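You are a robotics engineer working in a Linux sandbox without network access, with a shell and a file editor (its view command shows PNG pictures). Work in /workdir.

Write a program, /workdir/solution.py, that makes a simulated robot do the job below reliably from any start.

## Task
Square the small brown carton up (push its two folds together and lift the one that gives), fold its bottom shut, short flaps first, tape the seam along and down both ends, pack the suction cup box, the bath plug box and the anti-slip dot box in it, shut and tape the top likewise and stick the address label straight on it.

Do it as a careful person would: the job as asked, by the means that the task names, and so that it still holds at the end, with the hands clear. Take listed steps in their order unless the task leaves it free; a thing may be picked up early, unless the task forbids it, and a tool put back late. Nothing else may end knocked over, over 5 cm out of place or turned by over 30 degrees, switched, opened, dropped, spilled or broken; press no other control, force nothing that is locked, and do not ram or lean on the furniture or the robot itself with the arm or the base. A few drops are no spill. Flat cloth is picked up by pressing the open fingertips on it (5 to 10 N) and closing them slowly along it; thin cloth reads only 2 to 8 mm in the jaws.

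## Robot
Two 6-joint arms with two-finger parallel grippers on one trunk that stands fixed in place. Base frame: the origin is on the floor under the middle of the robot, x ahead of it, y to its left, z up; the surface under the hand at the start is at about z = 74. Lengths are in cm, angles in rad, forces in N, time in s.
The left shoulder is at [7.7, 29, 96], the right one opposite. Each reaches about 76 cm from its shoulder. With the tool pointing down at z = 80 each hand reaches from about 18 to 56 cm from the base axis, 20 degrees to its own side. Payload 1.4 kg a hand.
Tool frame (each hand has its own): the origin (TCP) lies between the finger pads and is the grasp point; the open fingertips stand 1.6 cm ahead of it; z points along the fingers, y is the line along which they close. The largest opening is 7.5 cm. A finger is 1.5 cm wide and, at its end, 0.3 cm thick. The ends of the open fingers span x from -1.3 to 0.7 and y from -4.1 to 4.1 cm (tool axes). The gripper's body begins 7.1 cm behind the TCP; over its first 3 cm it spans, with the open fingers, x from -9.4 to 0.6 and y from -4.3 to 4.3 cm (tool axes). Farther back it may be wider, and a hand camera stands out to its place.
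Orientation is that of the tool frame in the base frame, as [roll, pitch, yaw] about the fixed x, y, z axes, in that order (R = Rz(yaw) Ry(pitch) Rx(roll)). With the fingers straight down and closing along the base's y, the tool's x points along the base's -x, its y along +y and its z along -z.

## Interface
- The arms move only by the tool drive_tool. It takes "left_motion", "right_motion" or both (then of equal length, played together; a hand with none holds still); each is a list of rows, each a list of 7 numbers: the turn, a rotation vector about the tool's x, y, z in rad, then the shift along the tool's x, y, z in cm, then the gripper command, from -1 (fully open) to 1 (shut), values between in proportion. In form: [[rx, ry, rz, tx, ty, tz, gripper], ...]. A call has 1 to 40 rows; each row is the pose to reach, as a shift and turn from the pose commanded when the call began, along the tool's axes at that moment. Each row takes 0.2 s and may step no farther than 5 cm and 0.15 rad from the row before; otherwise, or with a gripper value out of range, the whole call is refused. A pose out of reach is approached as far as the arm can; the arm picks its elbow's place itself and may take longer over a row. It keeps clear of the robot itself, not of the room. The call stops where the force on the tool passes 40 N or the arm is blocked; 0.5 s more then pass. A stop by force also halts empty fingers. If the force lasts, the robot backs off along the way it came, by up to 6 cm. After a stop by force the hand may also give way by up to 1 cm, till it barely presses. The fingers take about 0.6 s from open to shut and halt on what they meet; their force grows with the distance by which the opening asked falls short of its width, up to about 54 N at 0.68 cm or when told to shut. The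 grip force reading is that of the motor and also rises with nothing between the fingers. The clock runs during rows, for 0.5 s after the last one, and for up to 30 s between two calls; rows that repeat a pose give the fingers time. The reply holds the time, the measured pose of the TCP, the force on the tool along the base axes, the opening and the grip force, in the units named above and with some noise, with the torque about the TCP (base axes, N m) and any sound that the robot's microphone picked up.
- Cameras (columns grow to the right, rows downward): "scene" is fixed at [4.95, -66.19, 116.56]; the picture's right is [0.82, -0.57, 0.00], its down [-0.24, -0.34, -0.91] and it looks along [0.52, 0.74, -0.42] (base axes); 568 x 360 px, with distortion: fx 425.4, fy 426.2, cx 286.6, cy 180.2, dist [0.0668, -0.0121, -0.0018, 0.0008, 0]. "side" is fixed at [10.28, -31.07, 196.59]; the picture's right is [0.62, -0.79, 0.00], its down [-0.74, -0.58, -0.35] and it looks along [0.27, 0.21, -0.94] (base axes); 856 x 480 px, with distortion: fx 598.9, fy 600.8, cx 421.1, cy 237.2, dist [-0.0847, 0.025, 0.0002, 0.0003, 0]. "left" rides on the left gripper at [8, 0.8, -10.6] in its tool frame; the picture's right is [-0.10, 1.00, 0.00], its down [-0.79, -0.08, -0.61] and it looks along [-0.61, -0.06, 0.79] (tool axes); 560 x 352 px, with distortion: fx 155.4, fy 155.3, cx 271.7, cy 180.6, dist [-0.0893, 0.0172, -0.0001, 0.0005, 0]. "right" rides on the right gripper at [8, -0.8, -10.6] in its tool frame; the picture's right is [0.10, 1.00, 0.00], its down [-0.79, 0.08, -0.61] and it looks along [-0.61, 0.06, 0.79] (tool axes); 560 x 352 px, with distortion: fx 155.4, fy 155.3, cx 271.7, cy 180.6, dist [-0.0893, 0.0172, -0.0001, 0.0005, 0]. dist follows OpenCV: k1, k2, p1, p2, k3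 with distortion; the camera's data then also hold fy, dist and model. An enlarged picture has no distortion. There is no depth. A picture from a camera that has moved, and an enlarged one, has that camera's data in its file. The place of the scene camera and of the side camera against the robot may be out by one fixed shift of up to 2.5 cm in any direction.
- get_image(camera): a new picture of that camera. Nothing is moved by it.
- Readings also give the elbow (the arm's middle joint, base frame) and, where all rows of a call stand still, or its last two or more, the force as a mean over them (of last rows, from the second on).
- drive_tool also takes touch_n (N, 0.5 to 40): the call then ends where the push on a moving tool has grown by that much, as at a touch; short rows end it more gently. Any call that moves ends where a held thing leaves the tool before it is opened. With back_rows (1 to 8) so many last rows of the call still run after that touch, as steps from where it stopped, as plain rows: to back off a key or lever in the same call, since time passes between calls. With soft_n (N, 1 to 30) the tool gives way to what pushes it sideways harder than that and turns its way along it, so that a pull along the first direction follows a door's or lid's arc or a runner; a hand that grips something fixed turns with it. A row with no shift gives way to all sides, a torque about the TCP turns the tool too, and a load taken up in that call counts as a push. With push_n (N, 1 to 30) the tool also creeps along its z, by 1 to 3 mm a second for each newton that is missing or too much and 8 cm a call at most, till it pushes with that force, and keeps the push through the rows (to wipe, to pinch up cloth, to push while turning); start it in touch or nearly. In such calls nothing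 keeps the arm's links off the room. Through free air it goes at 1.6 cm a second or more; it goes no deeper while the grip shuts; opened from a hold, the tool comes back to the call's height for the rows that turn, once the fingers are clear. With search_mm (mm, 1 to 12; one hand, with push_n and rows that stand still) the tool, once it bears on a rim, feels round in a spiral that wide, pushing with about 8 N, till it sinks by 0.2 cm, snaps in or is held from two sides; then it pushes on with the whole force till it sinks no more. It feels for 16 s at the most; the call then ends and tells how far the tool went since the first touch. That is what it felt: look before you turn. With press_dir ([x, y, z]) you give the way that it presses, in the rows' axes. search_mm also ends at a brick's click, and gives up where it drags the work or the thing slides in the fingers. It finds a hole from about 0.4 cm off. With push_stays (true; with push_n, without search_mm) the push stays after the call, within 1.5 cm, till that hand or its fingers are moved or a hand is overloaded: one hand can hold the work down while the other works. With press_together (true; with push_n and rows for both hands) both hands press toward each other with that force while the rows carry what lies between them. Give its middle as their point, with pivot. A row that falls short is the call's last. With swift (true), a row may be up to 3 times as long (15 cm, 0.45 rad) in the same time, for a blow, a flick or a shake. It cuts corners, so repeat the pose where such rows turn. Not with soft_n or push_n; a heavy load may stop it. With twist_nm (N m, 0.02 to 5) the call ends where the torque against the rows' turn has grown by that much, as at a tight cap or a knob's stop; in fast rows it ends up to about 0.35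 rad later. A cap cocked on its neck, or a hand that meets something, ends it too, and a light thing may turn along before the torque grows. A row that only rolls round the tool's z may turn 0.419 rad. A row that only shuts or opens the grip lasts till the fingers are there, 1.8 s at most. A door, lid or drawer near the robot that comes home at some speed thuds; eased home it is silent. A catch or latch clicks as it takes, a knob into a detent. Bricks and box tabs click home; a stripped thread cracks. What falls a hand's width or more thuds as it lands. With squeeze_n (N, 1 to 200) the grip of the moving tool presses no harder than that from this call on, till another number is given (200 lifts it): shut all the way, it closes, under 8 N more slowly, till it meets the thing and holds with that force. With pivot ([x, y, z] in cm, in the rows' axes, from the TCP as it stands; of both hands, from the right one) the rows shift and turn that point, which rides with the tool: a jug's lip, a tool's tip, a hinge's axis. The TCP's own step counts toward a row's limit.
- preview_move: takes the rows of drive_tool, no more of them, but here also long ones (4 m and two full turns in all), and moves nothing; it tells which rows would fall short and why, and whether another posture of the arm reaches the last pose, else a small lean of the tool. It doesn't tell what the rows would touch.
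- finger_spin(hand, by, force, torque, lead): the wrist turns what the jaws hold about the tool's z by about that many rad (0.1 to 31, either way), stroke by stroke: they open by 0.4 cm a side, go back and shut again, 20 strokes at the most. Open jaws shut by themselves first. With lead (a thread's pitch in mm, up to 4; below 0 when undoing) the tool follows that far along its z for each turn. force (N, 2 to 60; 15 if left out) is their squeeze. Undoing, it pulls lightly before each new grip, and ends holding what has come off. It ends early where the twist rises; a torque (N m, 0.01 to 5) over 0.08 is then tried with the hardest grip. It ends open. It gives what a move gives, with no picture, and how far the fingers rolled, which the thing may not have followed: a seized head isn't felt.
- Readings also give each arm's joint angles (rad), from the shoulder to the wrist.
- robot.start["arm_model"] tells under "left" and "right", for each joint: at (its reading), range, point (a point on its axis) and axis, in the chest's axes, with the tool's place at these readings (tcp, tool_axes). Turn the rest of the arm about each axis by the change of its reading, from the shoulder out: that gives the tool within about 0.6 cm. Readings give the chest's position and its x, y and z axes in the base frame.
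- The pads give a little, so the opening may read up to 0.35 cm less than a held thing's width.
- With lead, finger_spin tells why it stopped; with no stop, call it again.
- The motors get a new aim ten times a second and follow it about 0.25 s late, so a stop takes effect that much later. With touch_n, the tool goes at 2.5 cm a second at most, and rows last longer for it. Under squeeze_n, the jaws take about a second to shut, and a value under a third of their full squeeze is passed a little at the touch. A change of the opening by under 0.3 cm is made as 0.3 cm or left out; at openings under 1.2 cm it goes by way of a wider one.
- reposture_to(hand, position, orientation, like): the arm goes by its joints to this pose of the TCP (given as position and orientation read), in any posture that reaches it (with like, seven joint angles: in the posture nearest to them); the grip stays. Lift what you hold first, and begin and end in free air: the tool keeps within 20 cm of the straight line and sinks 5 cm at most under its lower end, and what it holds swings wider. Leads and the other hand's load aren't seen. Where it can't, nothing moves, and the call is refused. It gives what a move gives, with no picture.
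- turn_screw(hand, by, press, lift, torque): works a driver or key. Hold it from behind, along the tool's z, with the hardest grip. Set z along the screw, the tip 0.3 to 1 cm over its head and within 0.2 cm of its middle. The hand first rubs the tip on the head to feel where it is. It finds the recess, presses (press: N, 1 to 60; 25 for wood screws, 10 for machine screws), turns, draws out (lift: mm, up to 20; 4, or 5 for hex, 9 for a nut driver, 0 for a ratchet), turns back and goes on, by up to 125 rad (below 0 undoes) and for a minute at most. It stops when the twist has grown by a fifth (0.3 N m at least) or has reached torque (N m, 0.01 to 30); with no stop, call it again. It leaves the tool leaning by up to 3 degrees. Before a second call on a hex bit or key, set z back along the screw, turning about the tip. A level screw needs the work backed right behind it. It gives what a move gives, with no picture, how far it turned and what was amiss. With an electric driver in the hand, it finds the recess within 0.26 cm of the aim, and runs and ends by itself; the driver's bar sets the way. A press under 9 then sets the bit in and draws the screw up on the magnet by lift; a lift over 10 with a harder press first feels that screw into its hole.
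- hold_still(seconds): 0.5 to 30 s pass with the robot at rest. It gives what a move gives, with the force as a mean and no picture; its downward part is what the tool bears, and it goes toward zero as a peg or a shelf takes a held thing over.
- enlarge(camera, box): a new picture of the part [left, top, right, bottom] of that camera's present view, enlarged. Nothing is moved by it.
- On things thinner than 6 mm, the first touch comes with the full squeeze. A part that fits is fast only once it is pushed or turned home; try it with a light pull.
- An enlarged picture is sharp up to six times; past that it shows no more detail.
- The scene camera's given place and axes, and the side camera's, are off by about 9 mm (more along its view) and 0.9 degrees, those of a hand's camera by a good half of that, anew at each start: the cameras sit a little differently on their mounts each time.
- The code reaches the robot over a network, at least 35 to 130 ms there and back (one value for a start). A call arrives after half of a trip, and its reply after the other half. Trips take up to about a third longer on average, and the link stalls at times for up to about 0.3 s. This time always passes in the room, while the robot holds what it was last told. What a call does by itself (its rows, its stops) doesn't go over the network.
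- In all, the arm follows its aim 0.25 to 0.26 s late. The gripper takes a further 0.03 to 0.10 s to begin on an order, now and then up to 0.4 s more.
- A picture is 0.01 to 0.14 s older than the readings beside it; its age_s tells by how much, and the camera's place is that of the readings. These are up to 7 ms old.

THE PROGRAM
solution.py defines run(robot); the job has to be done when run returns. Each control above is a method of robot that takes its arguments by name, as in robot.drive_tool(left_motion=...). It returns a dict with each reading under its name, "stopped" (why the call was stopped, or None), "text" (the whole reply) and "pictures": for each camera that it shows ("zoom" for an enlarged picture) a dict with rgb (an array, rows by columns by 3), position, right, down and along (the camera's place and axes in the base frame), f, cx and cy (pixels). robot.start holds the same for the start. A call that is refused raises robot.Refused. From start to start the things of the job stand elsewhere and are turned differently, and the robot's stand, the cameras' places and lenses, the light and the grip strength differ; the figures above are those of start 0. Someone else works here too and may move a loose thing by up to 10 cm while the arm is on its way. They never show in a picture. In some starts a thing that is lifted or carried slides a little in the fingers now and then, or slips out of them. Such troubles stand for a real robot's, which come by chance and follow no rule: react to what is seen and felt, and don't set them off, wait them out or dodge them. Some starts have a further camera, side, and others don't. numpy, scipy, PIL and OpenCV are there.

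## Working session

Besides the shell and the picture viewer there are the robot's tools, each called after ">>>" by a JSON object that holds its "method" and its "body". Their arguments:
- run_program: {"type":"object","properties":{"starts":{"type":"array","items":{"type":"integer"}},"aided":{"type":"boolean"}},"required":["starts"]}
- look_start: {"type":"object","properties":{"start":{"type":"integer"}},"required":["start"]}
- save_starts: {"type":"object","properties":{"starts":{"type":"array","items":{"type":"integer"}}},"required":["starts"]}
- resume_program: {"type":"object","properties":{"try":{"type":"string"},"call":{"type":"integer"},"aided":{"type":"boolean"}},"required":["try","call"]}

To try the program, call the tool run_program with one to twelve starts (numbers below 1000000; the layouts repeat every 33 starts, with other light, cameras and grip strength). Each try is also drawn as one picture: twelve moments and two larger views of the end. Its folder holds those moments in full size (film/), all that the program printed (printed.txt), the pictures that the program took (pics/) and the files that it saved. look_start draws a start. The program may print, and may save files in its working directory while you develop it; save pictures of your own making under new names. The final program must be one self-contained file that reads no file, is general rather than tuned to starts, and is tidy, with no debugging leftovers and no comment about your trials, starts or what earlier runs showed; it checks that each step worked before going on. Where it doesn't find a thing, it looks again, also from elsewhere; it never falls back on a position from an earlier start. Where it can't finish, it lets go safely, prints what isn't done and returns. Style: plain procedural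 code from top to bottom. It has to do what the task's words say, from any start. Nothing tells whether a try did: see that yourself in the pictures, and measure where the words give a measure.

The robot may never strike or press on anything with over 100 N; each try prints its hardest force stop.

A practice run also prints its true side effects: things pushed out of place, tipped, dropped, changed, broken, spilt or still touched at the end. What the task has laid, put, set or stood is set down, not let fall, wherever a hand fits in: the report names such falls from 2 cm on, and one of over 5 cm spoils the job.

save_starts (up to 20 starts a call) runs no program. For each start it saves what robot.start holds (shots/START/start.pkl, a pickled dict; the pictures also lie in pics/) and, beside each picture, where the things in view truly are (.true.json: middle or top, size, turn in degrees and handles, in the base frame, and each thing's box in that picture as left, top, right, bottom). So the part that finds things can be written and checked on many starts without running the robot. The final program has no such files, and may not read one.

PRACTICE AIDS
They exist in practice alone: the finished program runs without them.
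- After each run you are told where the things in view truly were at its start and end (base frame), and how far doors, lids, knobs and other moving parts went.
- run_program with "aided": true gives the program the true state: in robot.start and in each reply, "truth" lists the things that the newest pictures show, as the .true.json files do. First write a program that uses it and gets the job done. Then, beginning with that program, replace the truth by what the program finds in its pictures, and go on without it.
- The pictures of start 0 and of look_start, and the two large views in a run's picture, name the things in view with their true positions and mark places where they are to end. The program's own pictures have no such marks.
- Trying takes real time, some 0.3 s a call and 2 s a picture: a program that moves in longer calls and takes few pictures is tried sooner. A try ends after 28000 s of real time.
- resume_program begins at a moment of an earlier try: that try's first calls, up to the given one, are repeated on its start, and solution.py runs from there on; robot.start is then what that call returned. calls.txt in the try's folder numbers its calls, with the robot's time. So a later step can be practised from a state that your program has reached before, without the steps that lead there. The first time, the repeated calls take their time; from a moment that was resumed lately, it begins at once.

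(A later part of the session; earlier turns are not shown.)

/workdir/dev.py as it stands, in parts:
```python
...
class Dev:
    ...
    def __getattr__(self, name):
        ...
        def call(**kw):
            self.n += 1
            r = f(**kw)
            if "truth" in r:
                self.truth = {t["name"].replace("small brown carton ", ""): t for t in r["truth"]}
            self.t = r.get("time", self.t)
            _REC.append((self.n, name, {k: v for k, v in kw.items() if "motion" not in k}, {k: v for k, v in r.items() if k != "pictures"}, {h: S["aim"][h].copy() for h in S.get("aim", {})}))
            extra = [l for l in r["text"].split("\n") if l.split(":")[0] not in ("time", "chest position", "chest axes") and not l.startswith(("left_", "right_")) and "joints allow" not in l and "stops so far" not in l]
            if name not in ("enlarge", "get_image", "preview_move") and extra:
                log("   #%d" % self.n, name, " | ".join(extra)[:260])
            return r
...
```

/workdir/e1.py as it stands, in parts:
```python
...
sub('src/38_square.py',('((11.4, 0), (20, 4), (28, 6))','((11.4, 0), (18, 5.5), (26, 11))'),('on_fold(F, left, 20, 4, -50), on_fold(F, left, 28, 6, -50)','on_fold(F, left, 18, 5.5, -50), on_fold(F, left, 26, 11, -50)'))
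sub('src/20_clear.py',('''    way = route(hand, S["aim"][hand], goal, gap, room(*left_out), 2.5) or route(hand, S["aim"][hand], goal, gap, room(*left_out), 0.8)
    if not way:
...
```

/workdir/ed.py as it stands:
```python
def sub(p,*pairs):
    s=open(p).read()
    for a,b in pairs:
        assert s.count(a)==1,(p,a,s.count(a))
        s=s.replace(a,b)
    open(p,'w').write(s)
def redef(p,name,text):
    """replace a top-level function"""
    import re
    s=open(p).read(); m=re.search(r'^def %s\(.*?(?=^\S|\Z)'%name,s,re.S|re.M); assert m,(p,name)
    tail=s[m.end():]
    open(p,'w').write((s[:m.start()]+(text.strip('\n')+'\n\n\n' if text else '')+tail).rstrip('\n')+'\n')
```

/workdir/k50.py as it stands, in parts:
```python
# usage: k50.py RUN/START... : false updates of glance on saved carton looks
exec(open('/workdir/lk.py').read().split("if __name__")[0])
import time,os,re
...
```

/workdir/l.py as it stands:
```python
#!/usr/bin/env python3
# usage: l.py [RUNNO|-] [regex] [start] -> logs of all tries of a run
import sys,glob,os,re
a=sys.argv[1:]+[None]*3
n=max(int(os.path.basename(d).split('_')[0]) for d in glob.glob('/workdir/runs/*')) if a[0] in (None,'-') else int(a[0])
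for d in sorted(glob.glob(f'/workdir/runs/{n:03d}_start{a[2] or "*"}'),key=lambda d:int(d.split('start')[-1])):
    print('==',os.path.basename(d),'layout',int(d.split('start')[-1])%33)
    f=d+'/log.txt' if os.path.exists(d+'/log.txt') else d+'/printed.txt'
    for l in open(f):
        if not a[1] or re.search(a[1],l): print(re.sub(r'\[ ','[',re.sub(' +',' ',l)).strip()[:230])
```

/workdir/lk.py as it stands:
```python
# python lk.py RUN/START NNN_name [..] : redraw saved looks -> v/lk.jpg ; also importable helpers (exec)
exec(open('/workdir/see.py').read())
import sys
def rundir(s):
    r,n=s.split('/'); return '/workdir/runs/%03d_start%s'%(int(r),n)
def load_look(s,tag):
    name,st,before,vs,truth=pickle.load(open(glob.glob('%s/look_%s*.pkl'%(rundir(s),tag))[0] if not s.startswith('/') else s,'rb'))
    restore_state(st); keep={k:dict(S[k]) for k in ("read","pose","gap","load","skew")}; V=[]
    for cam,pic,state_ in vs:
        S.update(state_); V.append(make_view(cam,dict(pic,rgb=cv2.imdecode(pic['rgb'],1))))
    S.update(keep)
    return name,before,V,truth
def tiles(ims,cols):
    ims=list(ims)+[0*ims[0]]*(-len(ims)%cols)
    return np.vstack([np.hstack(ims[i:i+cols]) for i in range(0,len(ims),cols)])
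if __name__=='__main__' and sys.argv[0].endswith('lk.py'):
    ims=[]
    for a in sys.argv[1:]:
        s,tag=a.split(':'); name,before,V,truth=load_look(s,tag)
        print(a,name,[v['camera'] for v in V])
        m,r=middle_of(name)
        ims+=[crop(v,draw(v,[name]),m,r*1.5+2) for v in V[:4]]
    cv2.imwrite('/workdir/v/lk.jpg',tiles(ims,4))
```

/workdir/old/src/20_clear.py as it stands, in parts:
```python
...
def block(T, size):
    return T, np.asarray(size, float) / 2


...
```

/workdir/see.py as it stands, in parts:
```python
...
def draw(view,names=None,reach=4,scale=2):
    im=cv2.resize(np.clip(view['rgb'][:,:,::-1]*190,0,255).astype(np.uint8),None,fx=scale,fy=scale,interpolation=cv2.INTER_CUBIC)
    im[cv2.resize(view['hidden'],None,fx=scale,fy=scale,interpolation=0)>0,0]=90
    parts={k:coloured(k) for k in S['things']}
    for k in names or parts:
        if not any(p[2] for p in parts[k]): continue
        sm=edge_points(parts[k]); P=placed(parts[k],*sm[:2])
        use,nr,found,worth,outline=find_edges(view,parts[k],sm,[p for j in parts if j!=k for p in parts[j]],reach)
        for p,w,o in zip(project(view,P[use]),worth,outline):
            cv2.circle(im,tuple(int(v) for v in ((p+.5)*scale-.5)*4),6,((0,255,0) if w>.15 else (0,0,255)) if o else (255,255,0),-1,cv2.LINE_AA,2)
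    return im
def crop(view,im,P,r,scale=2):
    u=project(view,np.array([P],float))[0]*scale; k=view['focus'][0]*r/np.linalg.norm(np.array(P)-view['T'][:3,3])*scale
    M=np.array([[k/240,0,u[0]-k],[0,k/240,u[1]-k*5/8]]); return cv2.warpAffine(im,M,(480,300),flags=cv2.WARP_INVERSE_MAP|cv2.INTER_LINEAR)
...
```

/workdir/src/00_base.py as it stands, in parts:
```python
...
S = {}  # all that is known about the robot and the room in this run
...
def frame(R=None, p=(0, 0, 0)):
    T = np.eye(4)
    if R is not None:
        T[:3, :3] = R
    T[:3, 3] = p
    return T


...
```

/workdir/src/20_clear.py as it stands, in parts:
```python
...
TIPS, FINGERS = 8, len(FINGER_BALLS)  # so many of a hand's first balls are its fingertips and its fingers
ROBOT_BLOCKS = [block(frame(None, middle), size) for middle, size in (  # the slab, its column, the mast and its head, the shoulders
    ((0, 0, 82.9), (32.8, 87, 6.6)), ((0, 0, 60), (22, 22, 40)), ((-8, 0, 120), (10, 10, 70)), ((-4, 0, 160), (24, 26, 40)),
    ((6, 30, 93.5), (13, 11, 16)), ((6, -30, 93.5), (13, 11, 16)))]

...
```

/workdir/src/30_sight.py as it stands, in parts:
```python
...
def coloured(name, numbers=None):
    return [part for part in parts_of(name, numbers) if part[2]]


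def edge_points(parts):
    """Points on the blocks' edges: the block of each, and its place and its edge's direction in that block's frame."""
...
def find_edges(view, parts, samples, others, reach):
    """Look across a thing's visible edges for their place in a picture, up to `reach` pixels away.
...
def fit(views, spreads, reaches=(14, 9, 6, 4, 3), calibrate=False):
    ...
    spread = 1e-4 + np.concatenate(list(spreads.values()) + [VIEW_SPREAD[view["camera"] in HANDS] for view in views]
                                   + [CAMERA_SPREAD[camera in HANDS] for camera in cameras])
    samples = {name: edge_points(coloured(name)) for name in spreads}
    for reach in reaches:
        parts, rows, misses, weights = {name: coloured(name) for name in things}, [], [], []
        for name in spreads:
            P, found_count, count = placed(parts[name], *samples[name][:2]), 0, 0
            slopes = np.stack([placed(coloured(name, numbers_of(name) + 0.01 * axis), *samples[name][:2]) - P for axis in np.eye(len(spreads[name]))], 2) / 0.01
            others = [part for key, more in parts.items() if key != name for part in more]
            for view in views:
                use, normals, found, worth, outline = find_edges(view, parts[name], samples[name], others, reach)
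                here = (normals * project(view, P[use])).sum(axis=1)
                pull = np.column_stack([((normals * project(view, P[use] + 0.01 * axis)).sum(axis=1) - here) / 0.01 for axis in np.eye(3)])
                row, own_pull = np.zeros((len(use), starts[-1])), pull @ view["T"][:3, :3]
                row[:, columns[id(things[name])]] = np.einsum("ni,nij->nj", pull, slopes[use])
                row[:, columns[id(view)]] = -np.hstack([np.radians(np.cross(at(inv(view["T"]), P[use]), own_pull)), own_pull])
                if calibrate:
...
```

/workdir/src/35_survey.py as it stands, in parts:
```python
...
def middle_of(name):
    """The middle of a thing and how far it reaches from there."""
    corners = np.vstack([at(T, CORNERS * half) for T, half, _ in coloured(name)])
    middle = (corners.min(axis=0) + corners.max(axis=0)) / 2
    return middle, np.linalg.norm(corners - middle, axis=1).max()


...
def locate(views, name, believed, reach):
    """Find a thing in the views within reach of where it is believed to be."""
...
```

```bash
cd /workdir && export OMP_NUM_THREADS=1 && python - <<'E'
from ed import *
sub('src/30_sight.py',
 ("others = [part for key, more in parts.items() if key != name for part in more]","others = [part for key, more in parts.items() if key != name for part in more] + [SLAB]"))
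sub('src/20_clear.py',
 ("""ROBOT_BLOCKS = [block(frame(None, middle), size) for middle, size in (  # the slab, its column, the mast and its head, the shoulders
    ((0, 0, 82.9), (32.8, 87, 6.6)), ((0, 0, 60), (22, 22, 40)), ((-8, 0, 120), (10, 10, 70)), ((-4, 0, 160), (24, 26, 40)),
    ((6, 30, 93.5), (13, 11, 16)), ((6, -30, 93.5), (13, 11, 16)))]""",
"""SLAB = block(frame(None, (0, 0, 82.9)), (32.8, 87, 6.6))  # the arms stand on it
ROBOT_BLOCKS = [SLAB] + [block(frame(None, middle), size) for middle, size in (  # the column, the mast and its head, the shoulders
    ((0, 0, 60), (22, 22, 40)), ((-8, 0, 120), (10, 10, 70)), ((-4, 0, 160), (24, 26, 40)), ((6, 30, 93.5), (13, 11, 16)), ((6, -30, 93.5), (13, 11, 16)))]"""))
sub('dev.py',('("time", "chest position", "chest axes")','("time", "chest position", "chest axes", "head pan, tilt")'))
E
cat > k51.py <<'E'
exec(open('/workdir/lk.py').read().split("if __name__")[0])
ims=[]
for a in sys.argv[1:]:
    s,tag=a.split(':'); name,before,V,truth=load_look(s,tag)
    S['things'][name]=before
    t=locate(V,name,before['numbers'],13)
    print(a,name,[v['camera'] for v in V],t['numbers'].round(1),t['share'],t['count'],t['doubt'][:2])
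    for v in V:
        parts={k:coloured(k) for k in S['things']}
        sm=edge_points(parts[name])
        use,nr,found,worth,outline=find_edges(v,parts[name],sm,[p for j in parts if j!=name for p in parts[j]]+[SLAB],3)
        print('   ',v['camera'],outline.sum(),(worth[outline]>.15).sum())
    m,r=middle_of(name)
    ims+=[crop(v,draw(v,[name]),m,r*1.5+2) for v in V[:4]]
cv2.imwrite('/workdir/v/lk.jpg',tiles(ims,3))
E
sed -i 's/\[p for j in parts if j!=k for p in parts\[j\]\],reach/[p for j in parts if j!=k for p in parts[j]]+[SLAB],reach/' see.py
python k51.py 75/293:024_cart 75/293:086_cart
```

```text
Traceback (most recent call last):
  File "/workdir/k51.py", line 6, in <module>
    t=locate(V,name,before['numbers'],13)
                    ~~~~~~^^^^^^^^^^^
IndexError: only integers, slices (`:`), ellipsis (`...`), numpy.newaxis (`None`) and integer or boolean arrays are valid indices
```

```bash
cd /workdir && export OMP_NUM_THREADS=1 && grep -n "def keep_look" -A28 dev.py | cut -c1-240; sed -i "s/    S\['things'\]\[name\]=before/    pass/; s/before\['numbers'\]/before/" k51.py; python k51.py 75/293:024_cart 75/293:086_cart
```

```text
204:def keep_look(robot, name, views, before=None, found=()):
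205-    for k in ([name] if name != "survey" else ("carton", "gun", "feeder", *GOODS)):
206-        t = S["things"][k]; n = len(_LOG); true = true_place(robot, k) if robot.truth else None
207-        if k == "carton" and true is not None: del _LOG[n:]
208-        d = None if true is None else t["numbers"] - true
209-        if d is not None: d[2] = wrap(d[2], 180)
210-        moved = isinstance(before, dict) and np.abs((t["numbers"] - before["numbers"])[:8] / vec(1, 1, 4, 4, 8, 8, 8, 8)[:len(t["numbers"])]).max() > 1
211-        if moved or not isinstance(before, dict) or not well_seen(k) or len(found) > 1 or (d is not None and np.abs(d[:8] / vec(.8, .8, 3, 4, 10, 10, 16, 16)[:len(d)]).max() > 1):
212-            log("#%d see" % robot.n, k[:7], t["numbers"][:2].round(1), t["numbers"][2:].round(1 if k == "in hand" else 0), *(() if d is None else ("err", d[:2].round(1), d[2:8].round().astype(int))), "s%.0f n%d d%.2f" % (100 * t["share"
213-    if not DRY:
214-        pickle.dump((name, plain_state(), before if isinstance(before, (str, type(None))) else before["numbers"], [v["dev"] for v in views], robot.truth), open("look_%03d_%s.pkl" % (robot.n, name[:4]), "wb"))
215-
216-
217-_make_view = make_view
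218-def make_view(camera, picture):
219-    return dict(_make_view(camera, picture), dev=(camera, dict(picture, rgb=cv2.imencode(".jpg", picture["rgb"], [1, 97, cv2.IMWRITE_JPEG_SAMPLING_FACTOR, cv2.IMWRITE_JPEG_SAMPLING_FACTOR_444])[1]), {k: dict(S[k]) for k in ("read", "pos
220-def flap_state(robot, angle, lags, forces):
221-    if not robot.truth: return
222-    C, th, fl = true_carton(robot)
223-    log("  flap %d:" % angle, *["%.0f" % fl.get((s, 1), -99) for s in SIDES], "lag", np.round(lags, 1), "F", np.round(list(forces.values()), 1), *(() if C is None else ((C - carton()[0])[:2, 3].round(1),)))
224-def told(trouble):
225-    return trouble if isinstance(trouble, Failed) else traceback.format_exc()[-700:]
75/293:024_cart carton ['scene', 'right'] [ 25.1 -19.5 -66.8   2.9  -0.   -0.4  -0.    0.  -90. ] 0.9508196721311475 61 [0.21 0.19]
    scene 60 57
    right 0 0
75/293:086_cart carton ['scene', 'right', 'left'] [ 25.3 -19.4 -67.    3.1   0.9  -0.2   1.    0.7 -90. ] 0.9243697478991597 119 [0.16 0.11]
    scene 42 39
    right 36 32
    left 42 42
```

```bash
cd /workdir && ./l.py 075 . 278 | cut -c1-230 | head -190
```

```text
== 075_start278 layout 14
! NO SIDE
! ==== 0 find the things t0 ck s0 call 0
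#22 see carton [40.8 -24.2] [4. 2. -0. 0. -0. 0. -90.] err [-0. 0.] [0 0 0 0 0 0] s97 n1123 d0.25
#22 see gun [55.5 -57.7] [-2.] err [0. -0.1] [0] s82 n725 d0.31
#22 see feeder [66.1 3.1] [-6.] err [-0.1 -0.1] [0] s85 n798 d0.27
#22 see suction [42.6 2.8] [131.] err [0. -0.1] [-1] s94 n309 d0.25
#22 see bath pl [57.1 3.8] [120.] err [0. -0.1] [0] s86 n284 d0.26
#22 see anti-sl [56.1 16.8] [134.] err [-0.1 -0.1] [0] s91 n297 d0.27
! ==== 1 square the carton up t42 ck s1 call 22
#23 see gun [55.5 -58.1] [-2.] err [0. -0.5] [0] s75 n55 d0.33
#24 see feeder [66.4 3.3] [-6.] err [0.2 0.1] [0] s97 n36 d0.54
#24 see bath pl [57.2 3.8] [118.] err [0.1 -0.1] [-2] s76 n37 d0.44
#24 see anti-sl [56.1 16.9] [133.] err [-0.1 0. ] [-1] s86 n36 d0.34
! places 10 [42. -8. 46.] 2.0 [42. -10. 40.] 2.0
! squaring place [41. -24. 5.] [41. -24. 5.] 1.10
! lifting 1.50 {'left': (-1, 0), 'right': (-1, 0)}
! shift suction cup box left ease 4.2 bonus 0.0 [43. 3. 131.] [41. 17. 180.]
#31 t79 gripped L p[42.6 3. 77.1] e[-0.1 0.2 -0.3] a0.6 F[0 0 2] g5.1
push (12, 10) span 36.43 wall 2 | 0 0 0 -0 | [40.9 -22.6 75.5] yaw 3 tip 90
push (18, 25) span 35.34 wall 14 | -0 0 -0 -0 | [40.9 -22.3 76.2] yaw 4 tip 90
push (36, 10) span 35.16 wall 32 | -0 0 -0 -0 | [40.9 -21.4 78.3] yaw 4 tip 90
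push (100, 5) span 24.45 wall 99 | -0 0 -0 -0 | [40.8 -13.9 81.9] yaw 6 tip 90
push (45, -3) span 37.18 wall 46 | 0 0 -0 -0 | [40.9 -20.2 79.8] yaw 4 tip 90
#54 see carton [41.2 -20.2] [4. 45. -0. -3. -1. 2. -90.] err [0.3 0.1] [0 -1 0 -3 -1 2] s84 n149 d0.15 [73, 30]
! bend 1.50 (-1, 0) (-1, -25)
hook 102 wall 98 | 0 0 -0 -0 | [40.5 -13. 81.9] yaw 5 tip 90
hook 142 wall 135 | 0 0 -0 -0 | [40.1 -7.2 79.6] yaw 6 tip 90
#65 see carton [41.1 -12.4] [7. 87. 2. -4. -0. 4. -90.] err [0.5 0.3] [1 -1 2 -4 0 4] s67 n202 d0.14 [61, 47]
! ==== 2 fold the short bottom flaps t151 ck s2 call 65
#65 see feeder [66.1 3.4] [-6.] err [-0.1 0.2] [0] s53 n15 d1.99
#65 see bath pl [57.4 4. ] [120.] err [0.3 0.1] [0] s71 n7 d0.64
#65 see anti-sl [56.3 17.1] [134.] err [0.1 0.2] [0] s93 n27 d0.37
! places 20 [42. -8. 46.] 4.0 [42. -10. 40.] 4.0
! pinch 5.1 right [0, -3.5, -30, -1] 25 [42. -10. 52.]
#72 t176 pinched R p[31.5 -17.4 92.7] e[0.4 0.2 0.7] a2.9 F[0 0 -1] g0.3
#73 t183 set R p[51.5 -4.6 102. ] e[1.6 1.7 4.2] a13.4 F[2 3 11] g0.3
wall 88 | 4 0 -0 -0 | LOW -2 12 -0 ? [46.4 -5.6 87.6] yaw 50 tip 13
#74 drive_tool right hand out of reach, approached as far as the arm can: row 1 (row 1: the arm can't take that pose from this posture; short by 0.0 cm and 0.227 rad)
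#78 see carton [46.9 -5.6] [50. 88. 4. -7. -1. 15. -0.] err [-0.5 -1.1] [0 1 3 -7 -1 15] s35 n185 d0.23 [31, 15]
#82 see carton [46.2 -6.2] [49. 87. 14. -2. -3. 0. 0.] err [-0.7 -1.4] [0 0 13 -2 -3 0] s36 n185 d0.21 [32, 31]
#85 see carton [46.8 -6.4] [46. 87. 3. -5. -1. 2. 0.] err [-0.2 -1.5] [-2 0 2 -5 -1 2] s43 n316 d0.20 [40, 20]
#87 see carton [47.1 -5.6] [47. 88. 8. -11. 3. -0. -0.] err [0.1 -0.8] [-2 1 6 -11 3 0] s44 n426 d0.16 [42, 25]
#90 see carton [47.1 -5.5] [47. 87. 8. -12. 4. -2. -0.] err [0.1 -0.7] [-2 0 7 -12 4 -2] s47 n533 d0.15 [44, 30]
#92 see carton [47. -5.3] [47. 88. 10. -16. 5. -2. -0.] err [0. -0.5] [-1 1 8 -16 5 -2] s44 n615 d0.13 [42, 32]
!! FAILED fold the short bottom flaps the carton is not to be seen
#101 see carton [46.2 -5.3] [49. 94. 10. -16. -4. 3. -0.] err [-0.8 -0.5] [1 7 8 -16 -4 3] s48 n269 d0.28 [44, 22]
#103 see carton [47. -5.7] [49. 86. 10. -10. -6. 6. -0.] err [-0. -0.9] [0 -1 8 -10 -6 6] s45 n354 d0.23 [42, 33]
#105 see carton [47.1 -5.7] [50. 85. 10. -10. -6. -7. -0.] err [0.1 -0.9] [1 -2 9 -10 -6 -7] s46 n468 d0.19 [43, 26]
#107 see carton [46.9 -5.6] [49. 86. -4. -11. -4. -9. -0.] err [-0.1 -0.8] [0 -1 -5 -11 -4 -9] s42 n618 d0.14 [41, 26]
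#109 see carton [47. -5.6] [53. 85. 0. -9. -4. -8. 0.] err [1. -4.5] [8 -2 -1 -9 -3 -8] s35 n689 d0.15 [33, 25]
!! recover the carton is not to be seen
#113 see feeder [66.4 3. ] [-5.] err [0.2 -0.2] [1] s100 n34 d0.30
#113 see suction [40.8 17. ] [-181.] err [0.1 0. ] [-1] s59 n29 d0.34
#113 see bath pl [44.1 -9.2] [30.] s0 n0 d2.00
#113 see anti-sl [59.8 17.3] [144.] err [3.6 0.4] [10] s54 n28 d0.78
#113 see carton [47.4 2.3] [58. 87. -4. 1. -6. -4. 0.] err [1.4 3.4] [14 0 -5 1 -5 -4] s24 n294 d0.22
#115 see carton [46.7 1.5] [55. 90. -8. -6. -4. -5. 0.] err [0.7 2.6] [10 4 -9 -6 -4 -5] s28 n404 d0.19
#117 see carton [46.7 1.5] [54. 90. -9. -6. -3. -5. 0.] err [1.5 2. ] [26 4 -9 -6 -2 -5] s27 n478 d0.18 [25, 11]
#119 see carton [46. -0.5] [28. 87. 1. -1. -2. 1. 0.] err [0.8 -0. ] [-1 2 1 -2 -1 1] s39 n505 d0.15 [37, 16]
#121 see carton [45.8 -0.7] [29. 86. -4. 1. -3. 1. -0.] err [0.6 -0.2] [0 1 -4 0 -2 1] s44 n628 d0.12 [42, 18]
!! FAILED fold the short bottom flaps the carton is not to be seen
#130 see carton [45.3 -0.6] [28. 86. -3. 1. -6. 1. -0.] err [0.1 -0.1] [0 0 -3 1 -5 1] s88 n228 d0.14 [81, 44]
#130 see feeder [66. 3.1] [-5.] err [-0.2 -0.1] [1] s64 n22 d0.45
#130 see suction [40.7 17.2] [-180.] err [0. 0.2] [0] s62 n21 d0.46
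#130 see bath pl [44.1 -9.2] [30.] s0 n21 d2.00
#130 see anti-sl [43.1 3.8] [44.] err [-13.1 -13.1] [90] s0 n0 d2.00
! short 1.28 (-3.5, -1, 12, 0, 0) (-3.5, -1, 12, 10, 0)
flap 15: 0 -0 16 14 lag [0.1 0.3] F [5.3 5.4] [0. 0.1]
flap 30: -2 -2 26 25 lag [0.3 0.3] F [6. 5.8] [0.1 0.2]
flap 45: -4 -5 42 40 lag [0.2 0.2] F [6.5 6.1] [0. 0.4]
flap 60: -3 -5 60 52 lag [0.3 0.4] F [6.3 6.9] [-0.1 0.8]
flap 75: -2 -2 77 75 lag [0.4 0.3] F [5.4 5.8] [-0.3 1.1]
flap 90: -2 -2 91 87 lag [0.7 0.1] F [4.4 5.1] [-0.3 1.1]
flap 110: -2 -2 111 112 lag [0.1 0.5] F [3.1 3.7] [-0.5 1. ]
flap 130: -2 -2 131 128 lag [0.2 0.4] F [2. 3.1] [-0.6 1. ]
pinched wall 84 | -2 -2 164 162 | [45.1 -0.2 86.7] yaw 30 tip 0
#145 t375 L p[36.6 7.5 88.1] e[-0.1 -0. 0.4] a0.1 F[-2 2 0] g1.7 R p[47.1 -11.8 88.4] e[-0.3 -0.1 0.7] a0.3 F[1 -1 0] g1.7
! ==== 3 fold the long bottom flaps t378 ck s3 call 147
#150 see suction [40.8 17.1] [-179.] err [0.1 0.1] [1] s74 n19 d0.36
#150 see bath pl [44.1 -9.2] [30.] s0 n17 d2.00
#150 see anti-sl [56.1 16.8] [134.] err [-0.1 -0.1] [0] s29 n7 d1.50
#150 see carton [45.8 0.4] [24. 92. -3. -1. 90. 90. -0.] err [1. 0.3] [-5 5 -1 0 -13 -14] s67 n144 d0.14
! places 10 [42. -8. 46.] 2.0 [42. -10. 40.] 2.0
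! pinch 3.9 right [1, 0, 15, 1] 0 [42. -8. 46.]
#155 see carton [45.1 0.1] [29. 88. -6. 1. 90. 90. -0.] err [0.2 0.1] [0 1 -4 2 -13 -14] s78 n229 d0.12
!! FAILED fold the long bottom flaps the carton was moved
#162 see carton [45. -0.2] [28. 87. -5. -0. 90. 90. -0.] err [0.1 -0.3] [0 0 -4 1 -13 -14] s88 n216 d0.15 [80, 82, 70, 73, 61, 59, 28]
#162 see feeder [66.1 3.1] [-6.] err [-0.1 -0.1] [0] s50 n24 d0.47
#162 see suction [40.7 16.5] [-178.] err [-0. -0.5] [2] s33 n12 d0.49
#162 see bath pl [44.1 -9.2] [30.] s0 n20 d2.00
#162 see anti-sl [55.7 16.9] [133.] err [-0.5 0. ] [-1] s85 n26 d0.63
! places 10 [42. -8. 46.] 2.0 [42. -10. 40.] 2.0
! pinch 3.9 left [1, 3.5, -15, -1] 0 [42. -4. 46.]
#168 t430 pinched L p[36.4 -0.3 97.6] e[-0. 0.1 0.1] a0.4 F[1 -1 5] g0.2
#169 t434 set L p[33.8 -6.9 97.8] e[-0.2 0. -0. ] a0.3 F[2 -4 5] g0.2
wall 87 | -1 -0 99 99 | [41.8 -4. 86.7] yaw 46 tip 0
#174 see carton [42.1 -4.3] [46. 88. -4. 1. 90. 90. 0.] err [0.1 -0.2] [0 0 -3 1 -9 -9] s84 n247 d0.13 [77, 71]
#178 see carton [41.9 -4.2] [46. 89. -5. -3. 90. 90. 0.] err [-0. -0.2] [0 2 -4 -2 -9 -9] s86 n185 d0.16 [78, 78]
! long 1.11 (1, 50, -50) (-1, 50, 0)
flap 10: 6 8 99 99 lag [0.7 0.4] F [7.1 7.2] [-0.5 -0.3]
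flap 22: 15 22 99 99 lag [0.6 0.5] F [7.5 7.3] [-0.5 -0.4]
flap 35: 22 39 99 99 lag [0.6 0.5] F [8.4 7. ] [-0.7 -0.9]
flap 48: 42 49 99 99 lag [0.3 0.4] F [8.3 7. ] [-0.6 -0.7]
flap 60: 57 55 99 99 lag [0.2 0.2] F [8.6 7.4] [-0.1 -0.2]
flap 72: 66 67 98 98 lag [0.6 0.3] F [9.4 7.4] [0.1 -0.1]
flap 84: 86 83 97 97 lag [0.6 0.4] F [8.8 6.8] [0. -0.2]
flap 94: 90 90 97 97 lag [0.7 0.4] F [9. 6.6] [0.1 -0.1]
flap 96: 90 90 97 97 lag [0.7 0.4] F [9.5 6.7] [0.1 -0.1]
pressed wall 87 | 90 90 97 97 | LOW 8 -4 -0 ? [42.2 -4.4 86.6] yaw 44 tip 0
#194 drive_tool stopped in row 9 (right hand): the held thing left the tool; the commanded pose is now the measured one
#198 see carton [42.6 -4.5] [43. 88. 53. 52. 90. 90. 0.] err [0.3 -0. ] [0 1 1 0 -7 -7] s89 n167 d0.15 [79, 71, 62, 62]
! ==== 4 tape the bottom t472 ck s4 call 198
#198 see suction [41.5 16.6] [-180.] err [0.8 -0.4] [0] s40 n20 d0.57
#198 see anti-sl [56.1 17.2] [135.] err [-0.1 0.3] [1] s100 n9 d0.45
! shift gun right ease 4.1 bonus -0.2 [56. -58. -2.] [51. -57. 20.]
#206 t491 gripped R p[48. -60.4 76.4] e[0.2 -0.1 -0. ] a0.5 F[-3 1 2] g2.2
#222 t512 gripped R p[45.1 -62.2 76.6] e[0.1 0.1 0.2] a0.1 F[-2 2 0] g2.2
! straddle (8, 30, 1) 0.43
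straddle at [8.63 -0.04 -0.14]
#231 see carton [42.4 -4.8] [43. 88. 92. 94. 90. 90. 0.] err [0.2 -0.3] [-1 1 2 3 -6 0] s79 n108 d0.16 [66, 59, 57]
#234 see in hand [-0.1 -0.5] [-0.1 0.9 -0. 0. ] s62 n88 d2.64 ck ready0 call 234
#235 roll [-13.5 -5. 0. 0. 0. ] -> [-13.4 0.1 -5.3] 0 gun [0.2 -0.1 -0.1] box [0.7 -0. ]
#236 drive_tool heard: rip
#236 roll [-12.5 -4.7 0. 7. 0. ] -> [-11.4 0.4 -5. ] 2 gun [-0.5 0. -0.1] box [0.7 -0. ]
#237 drive_tool heard: rip
#237 roll [-12.5 -2.8 0. 6.5 0. ] -> [-11.6 0.6 -3.4] 2 gun [-0.3 0. -0.1] box [0.7 -0. ]
#238 drive_tool heard: rip
#238 roll [-12.5 -0.4 0. 3. 0. ] -> [-12. 0.2 -0.6] 1 gun [0. -0.1 -0. ] box [0.7 -0. ]
#239 roll [-12.5 0.2 0. 2.8 0. ] -> [-12. 0.4 -0.1] 1 gun [0. -0.2 -0.1] box [0.7 -0. ]
#240 roll [-12.5 0.2 0. 2.8 0.7] -> [-11.5 -0. 0.7] 2 gun [-0. -0.1 -0.1] box [0.7 -0. ]
#241 roll [-12.5 0.2 0. 2.8 1.4] -> [-10.4 -0.3 1.3] 3 gun [0.1 -0.1 -0. ] box [0.7 -0. ]
#242 drive_tool heard: rip, rip
#242 roll [-3. 1.2 0. 2. -7. ] -> [-1.3 0.5 1. ] 3 gun [-0. -0.3 0.2] box [0.7 -0. ]
#247 drive_tool heard: rip, rip, rip, rip
#247 roll [8. 1.2 -48. 0. -7. ] -> [7.6 0.1 1.3] -48 gun [0.2 -0.4 -0.3] box [0.7 0.1]
#248 drive_tool heard: rip
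#248 roll [11.5 1.2 -48. 0. -4. ] -> [10.6 0.2 1.5] -50 gun [0.3 -0.3 -0.5] box [0.7 0.1]
#249 roll [12. 1.2 -48. 0. -4. ] -> [11.5 0.2 1.4] -49 gun [0.3 -0.4 -0.5] box [0.7 0.1]
#250 roll [12. 1.2 -48. 1. -4. ] -> [11.6 -0. 1.5] -49 gun [0.2 -0.3 -0.6] box [0.7 0.1]
#251 drive_tool the left forearm leant on something, up to 5 N
#251 roll [12. 1.2 -48. 2. -4. ] -> [11.6 -0.1 1.5] -49 gun [0.1 -0.3 -0.6] box [0.7 0.1]
#252 drive_tool the left forearm leant on something, up to 8 N
#252 roll [12. 1.2 -48. 3. -4. ] -> [11.7 -0.1 1.5] -49 gun [0.1 -0.2 -0.6] box [0.7 0.1]
#253 drive_tool the left forearm leant on something, up to 7 N
#253 roll [12. 1.2 -48. 4. -4. ] -> [11.8 -0.2 1.5] -49 gun [0.1 -0.2 -0.7] box [0.7 0.1]
#254 drive_tool the left forearm leant on something, up to 7 N
#254 roll [12. 1.2 -48. 5. -4. ] -> [11.9 -0.2 1.6] -49 gun [0. -0.1 -0.7] box [0.7 0.1]
#255 drive_tool the left forearm leant on something, up to 8 N
#255 roll [12. 1.2 -48. 6. -4. ] -> [12. -0.3 1.6] -49 gun [-0.1 -0.1 -0.7] box [0.7 0.1]
#256 drive_tool the left forearm leant on something, up to 11 N
#256 roll [12. 1.2 -48. 7. -4. ] -> [12.1 -0.4 1.5] -48 gun [-0.1 -0.1 -0.7] box [0.7 0.1]
#257 drive_tool the left forearm leant on something, up to 11 N
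#257 roll [12. 1.2 -48. 8. -4. ] -> [12.2 -0.4 1.5] -48 gun [-0.2 -0. -0.7] box [0.7 0.1]
#258 drive_tool the left forearm leant on something, up to 13 N
#258 roll [12. 1.2 -48. 9. -4. ] -> [12.4 -0.5 1.5] -48 gun [-0.3 -0. -0.7] box [0.7 0.1]
#259 drive_tool the left forearm leant on something, up to 13 N
#259 roll [12. 1.2 -48. 10. -4. ] -> [12.6 -0.5 1.4] -47 gun [-0.4 -0. -0.7] box [0.7 0.1]
#260 drive_tool the left forearm leant on something, up to 15 N
#260 roll [12. 1.2 -48. 11. -4. ] -> [12.8 -0.6 1.4] -47 gun [-0.5 0. -0.8] box [0.7 0.1]
#261 drive_tool the left forearm leant on something, up to 16 N
#262 drive_tool the left forearm leant on something, up to 11 N | heard: rip, rip
#262 roll [12.5 -3.5 -48. -6. -1. ] -> [12.2 0.4 -3.8] -49 gun [0.9 -0.6 -0.5] box [0.7 -0. ]
#263 roll [12.5 -5. -48. -6. 0. ] -> [12.2 0.3 -4.7] -48 gun [0.8 -0.7 -0.4] box [0.7 -0. ]
#265 roll [13. -5. -48. 0. 0.] -> [13.1 -0.3 -4.8] -48 gun [0.2 -0.4 -0.9] box [0.7 -0. ]
#266 roll [19.5 -5. -18. 0. 0. ] -> [19.1 0.5 -5.4] -19 gun [0.3 -0.2 -0.8] box [0.7 -0. ]
#267 drive_tool heard: snap
#267 roll [19.5 6. -10. 0. 0. ] -> [19.3 0.3 5.9] -10 gun [0.6 -0. -0.7] box [0.7 -0. ]
#275 see carton [42.3 -4.7] [44. 88. 89. 92. 90. 90. 0.] err [0.1 -0.2] [0 0 -1 2 -6 -5] s90 n118 d0.15 [76, 71, 71, 73]
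shows tape [1.]
! ==== 5 turn the carton over t600 ck s5 call 275
#276 see feeder [66.3 3.2] [-7.] err [0.1 -0. ] [-1] s88 n8 d0.47
#276 see bath pl [57.3 3.6] [120.] err [0.2 -0.2] [0] s82 n11 d0.39
#276 see anti-sl [56.1 16.9] [134.] err [-0.1 -0. ] [0] s72 n25 d0.38
! places 30 [42. -6. 52.] 6.0 [42. -4. 46.] 5.7
! topple 1.4 (1, (40, 45), (20, 42)) (-1, (0, 60), (0, 60)) [42. -5. 60.]
#276 see bath pl [57.3 3.6] [120.] err [0.2 -0.2] [0] s82 n11 d0.39
! shift bath plug box left ease 1.9 bonus -0.9 [57. 4. 119.] [59. 26. 150.]
#286 t621 gripped L p[56.7 5.2 76.6] e[0.3 -0.3 1.1] a0.9 F[-3 2 2] g5.4
guide 0.00 wall 92 | 1 1 -0 ? | LOW 90 90 96 95 [42.1 -4.7 86.6] yaw 44 tip 180
guide 0.50 wall 92 | 0 1 -0 ? | LOW 90 90 96 95 [42. -4.7 87.7] yaw 60 tip 171
guide 1.00 wall 92 | 0 2 ? 0 | [41.8 -5.3 88.2] yaw 61 tip 133
#306 see carton [41.5 -6.1] [73. 92. -0. -0. -0. -1. -90.] err [-0. 0.] [0 0 -1 0 0 -1] s89 n206 d0.13 [81, 40]
! ==== 6 pack the bath plug box t654 ck s6 call 306
#306 see gun [50. -57.4] [21.] s82 n80 d0.11
#306 see bath pl [45.9 13.1] [59.] err [-12.9 -12.7] [89] s0 n7 d2.00
#306 see anti-sl [56.3 16.7] [134.] err [0.1 -0.2] [0] s67 n3 d1.67
#306 see bath pl [45.9 13.1] [59.] err [-12.9 -12.7] [89] s0 n7 d2.00
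! places 30 [42. -6. 52.] 6.0 [42. -4. 46.] 5.7
! pinch 7.3 right [0, 3.5, 0, 1] 15 [42. -8. 46.]Exception ignored on flushing sys.stdout:
BrokenPipeError: [Errno 32] Broken pipe
```

```bash
cd /workdir && export OMP_NUM_THREADS=1 && python lk.py 75/278:078_cart 75/278:090_cart && cat src/50_turn.py | sed -n 1,125p
```

```text
75/278:078_cart carton ['scene', 'right', 'left']
75/278:090_cart carton ['scene', 'right', 'left', 'left', 'left', 'right']
# ---------------------------------------------------------------- turning the carton
# A place is x, y and turn; places to choose from come with a liking each.

PROPPED = -126  # tilted so far, the carton leans on the left fingers by its own weight


def carried(C, theta, place, t):
    """The carton at the share t of its way from C to standing at a place."""
    lying = C[2, 2] < 0.5
    x, y = C[:2, 3] + (place[:2] - C[:2, 3]) * np.interp(t, (0.05, 0.75), (0, 1))
    yaw = np.interp(t, (0.1, 0.85), (wrap(yaw_of(C[:3, 1]) - 90), place[2]))
    hover = np.interp(t, (0, 0.15, 0.9, 1), (0, 1.8, 1.8, -0.2) if lying else (0, 0.4, 0.4, 0))
    return resting((x, y, yaw), np.interp(t, (0.05, 0.9), (LYING * lying, STANDING)), theta, hover)


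def carton_clearance(C, theta, others):
    """How far the carton's outline stays from other things."""
    corners = at(C, carton_corners(theta))
    points = np.vstack([np.linspace(corners[i], corners[j], 9) for i, j in EDGES])
    return distances(np.column_stack([points, np.zeros(len(points))]), others).min()


def flap_grip(C, theta, grip, bend, bent=True, back=0.0):
    """Tool pose that pinches a flap which is bent outward by `bend`, or is about to be."""
    side, along, slant, sign = grip
    hinge, axis, out, normal, _ = flap(side, theta, -bend)
    z = axis * sin(slant) - out * cos(slant)
    return C @ tool(hinge + axis * along + (out if bent else UP) * 5.8 - z * back, z, cross(sign * normal, z))


def plan_pinch(C, theta, places):
    """The worth, hand, grip, bend and place of the best way to carry the carton by a flap to one of some places, or else toward them."""
    far, others, best, lying = fixtures(), fixtures("table"), (-9.0,), C[2, 2] < 0.5
    here = vec(*C[:2, 3], wrap(yaw_of(C[:3, 1]) - 90))
    halfway = [here + off for off in product((0, -5, 5), (0, -7, 7), (0, -20, 20)) if over_table(C[:3, 3] + (*off[:2], 0)) > 7]
    halfway = [(place, -0.3 - np.linalg.norm((place - places[0][0]) / vec(1, 1, 4)) / 30) for place in halfway]
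    near = {side: carton_blocks(np.eye(4), theta, without=side) for side in (FAR, NEAR)}
    stops = [(place, min(2.0, min(carton_clearance(B, theta, others) for B in frames) + 0.5), liking, frames) for place, liking in places + halfway
             for frames in [[carried(C, theta, place, t) for t in (1, 0.9, 0.7, 0.45, 0.25)]]]

    def spare(hand, B, grip, gap, *bending):
        return margin(hand, flap_grip(B, theta, grip, *bending), far, packed([(B @ T, half) for T, half, _ in near[grip[0]]]), gap, 0)

    for hand, *grip in product(HANDS, (FAR,) if lying else (FAR, NEAR), (0, -3.5, 3.5), (0, -15, 15, -30, 30, -45, 45), (1, -1)):
        for bend in (15, 25, 35, 45) if lying else (0,):
            worth = min(2.0, spare(hand, C, grip, 6.0, bend, False), spare(hand, C, grip, 6.0, bend, False, 4) + 0.5, spare(hand, C, grip, 0.4, bend))
            if worth > 0.6:
                break
        for place, clearance, liking, frames in stops:
            least, bonus = min(worth, clearance), liking - bend / 40 - (grip[2] / 55) ** 2
            for B in frames:
                if least >= 0.3 and least + bonus > best[0]:
                    least = min(least, spare(hand, B, grip, 0.4, 0))
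            if least >= 0.3 and least + bonus > best[0]:
                best = least + bonus, hand, grip, bend, place
    return best


def pinch_room(C, places):
    """How well the carton could be carried on from C."""
    return plan_pinch(C, 90, [(place, 0) for place, _ in places[:6]])[0] + 1.2 if places else -9.0


def carry_by_flap(robot, places):
    """Take the carton by a flap and stand it at one of some places."""
    plan = plan_pinch(*carton(), places)
    if len(plan) == 1:
        raise Failed("no flap to carry the carton by is in reach")
    _, hand, grip, bend, place = plan
    log("! pinch %.1f" % plan[0], *plan[1:])  #DEV
    clear_away(robot, [bulk(carried(*carton(), place, t), carton()[1]) for t in (0.25, 0.45, 0.7, 1)])
    make_way(robot, hand, *[flap_grip(carried(*carton(), place, t), carton()[1], grip, 0) for t in (0.25, 0.7, 1)])
    travel(robot, hand, flap_grip(*carton(), grip, bend, False, 4), gap_command(6))
    confirm(robot, "carton")
    (C, theta), unmoved = carton(), numbers_of("carton").copy()
    move(robot, hand, flap_grip(C, theta, grip, bend, False))
    drive(robot, {hand: line(S["aim"][hand], flap_grip(C, theta, grip, bend), least=5)}, {hand: SHUT})
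    state(robot, "pinched", [hand])  #DEV
    if S["gap"][hand] > 0.12:
        poses = [flap_grip(carried(C, theta, place, t), theta, grip, bend * max(0, 1 - 4 * t)) for t in np.linspace(0.05, 1, 20)]
        move(robot, hand, *[bearing(hand, T, UP) for T in poses], cm=2, rad=0.1)
        state(robot, "set", [hand]); carton_state(robot)  #DEV
    set_grip(robot, hand, gap_command(2.0))
    set_grip(robot, hand, gap_command(6.0))
    numbers_of("carton")[[0, 1, 2, TILT]] = *place, STANDING
    look(robot, "carton", [unmoved], free=())
    withdraw(robot, hand)
    look(robot, "carton", [unmoved])


def slide_carton(robot, places):
    """Slide the standing carton between the fingertips of both hands toward one of some places; to turn it on the spot they push near its corners."""
    here, theta, far, plans = numbers_of("carton").copy(), carton()[1], fixtures(), []
    way = max(places, key=lambda pair: pair[1] - np.linalg.norm((pair[0] - here[PLACE]) / vec(1, 1, 3)) / 20)[0] - here[PLACE]
    way *= 30 / max(30, abs(way[2]))
    near = [packed(carton_shape(carton_but(PLACE, here[PLACE] + way * t))) for t in (0, 1)]
    twist = np.sign(way[2]) * (np.hypot(*way[:2]) < min(2.5, abs(way[2]) / 3))

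    def poke(hand, side, R, t, off=0.0, force=0.0):
        C, (middle, _, normal, half, _) = resting(here[PLACE] + way * t, STANDING, theta), wall(side, theta)
        T = tip_at(at(C, middle + normal * (0.5 + off) + cross(UP, normal) * twist * (half - 3)), R)
        return bearing(hand, T, -C[:3, :3] @ normal * force) if force else T

    def worth(hand, side, R):
        return min(1.5, *[margin(hand, poke(hand, side, R, t, off), far, near[t]) for t, off in product((0, 1), (0, 2.5))]) - R[2, 2]

    for who in [sides_for(*carton(), pair) for pair in ((FAR, NEAR), (LEFT, RIGHT))]:
        holds = [(hand, side, max(leanings(60), key=lambda R: worth(hand, side, R))) for hand, side in who.items()]
        plans.append((min(worth(*hold) + hold[2][2, 2] for hold in holds), holds))
    spare, holds = max(plans, key=lambda plan: plan[0])
    log("! slide %.1f" % spare, here[PLACE].round(), way.round(), [hold[1] for hold in holds])  #DEV
    if spare < 0:
        raise Failed("the carton's walls are out of reach")
    clear_away(robot, [bulk(resting(here[PLACE] + way * t, STANDING, theta), theta) for t in (0.5, 1)])
    travel_both(robot, {hold[0]: poke(*hold, 0, 2.5) for hold in holds}, dict.fromkeys(HANDS, SHUT))
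    confirm(robot, "carton")
    keys = [(0, 0, 0)] + [(t, 0, 2 if twist else 5) for t in np.linspace(0, 1, 9)] + [(1, 0, 0), (1, 2.5, 0)]
    move_both(robot, *[[poke(*hold, *key) for key in keys] for hold in holds], cm=1.0)
    numbers_of("carton")[PLACE] = here[PLACE] + way
    look(robot, "carton", [here])


def toppled(place, t):
    """The carton at the share t of its way from upside down to propped at a place; at 2 it lies."""
    numbers = numbers_of("carton")
```

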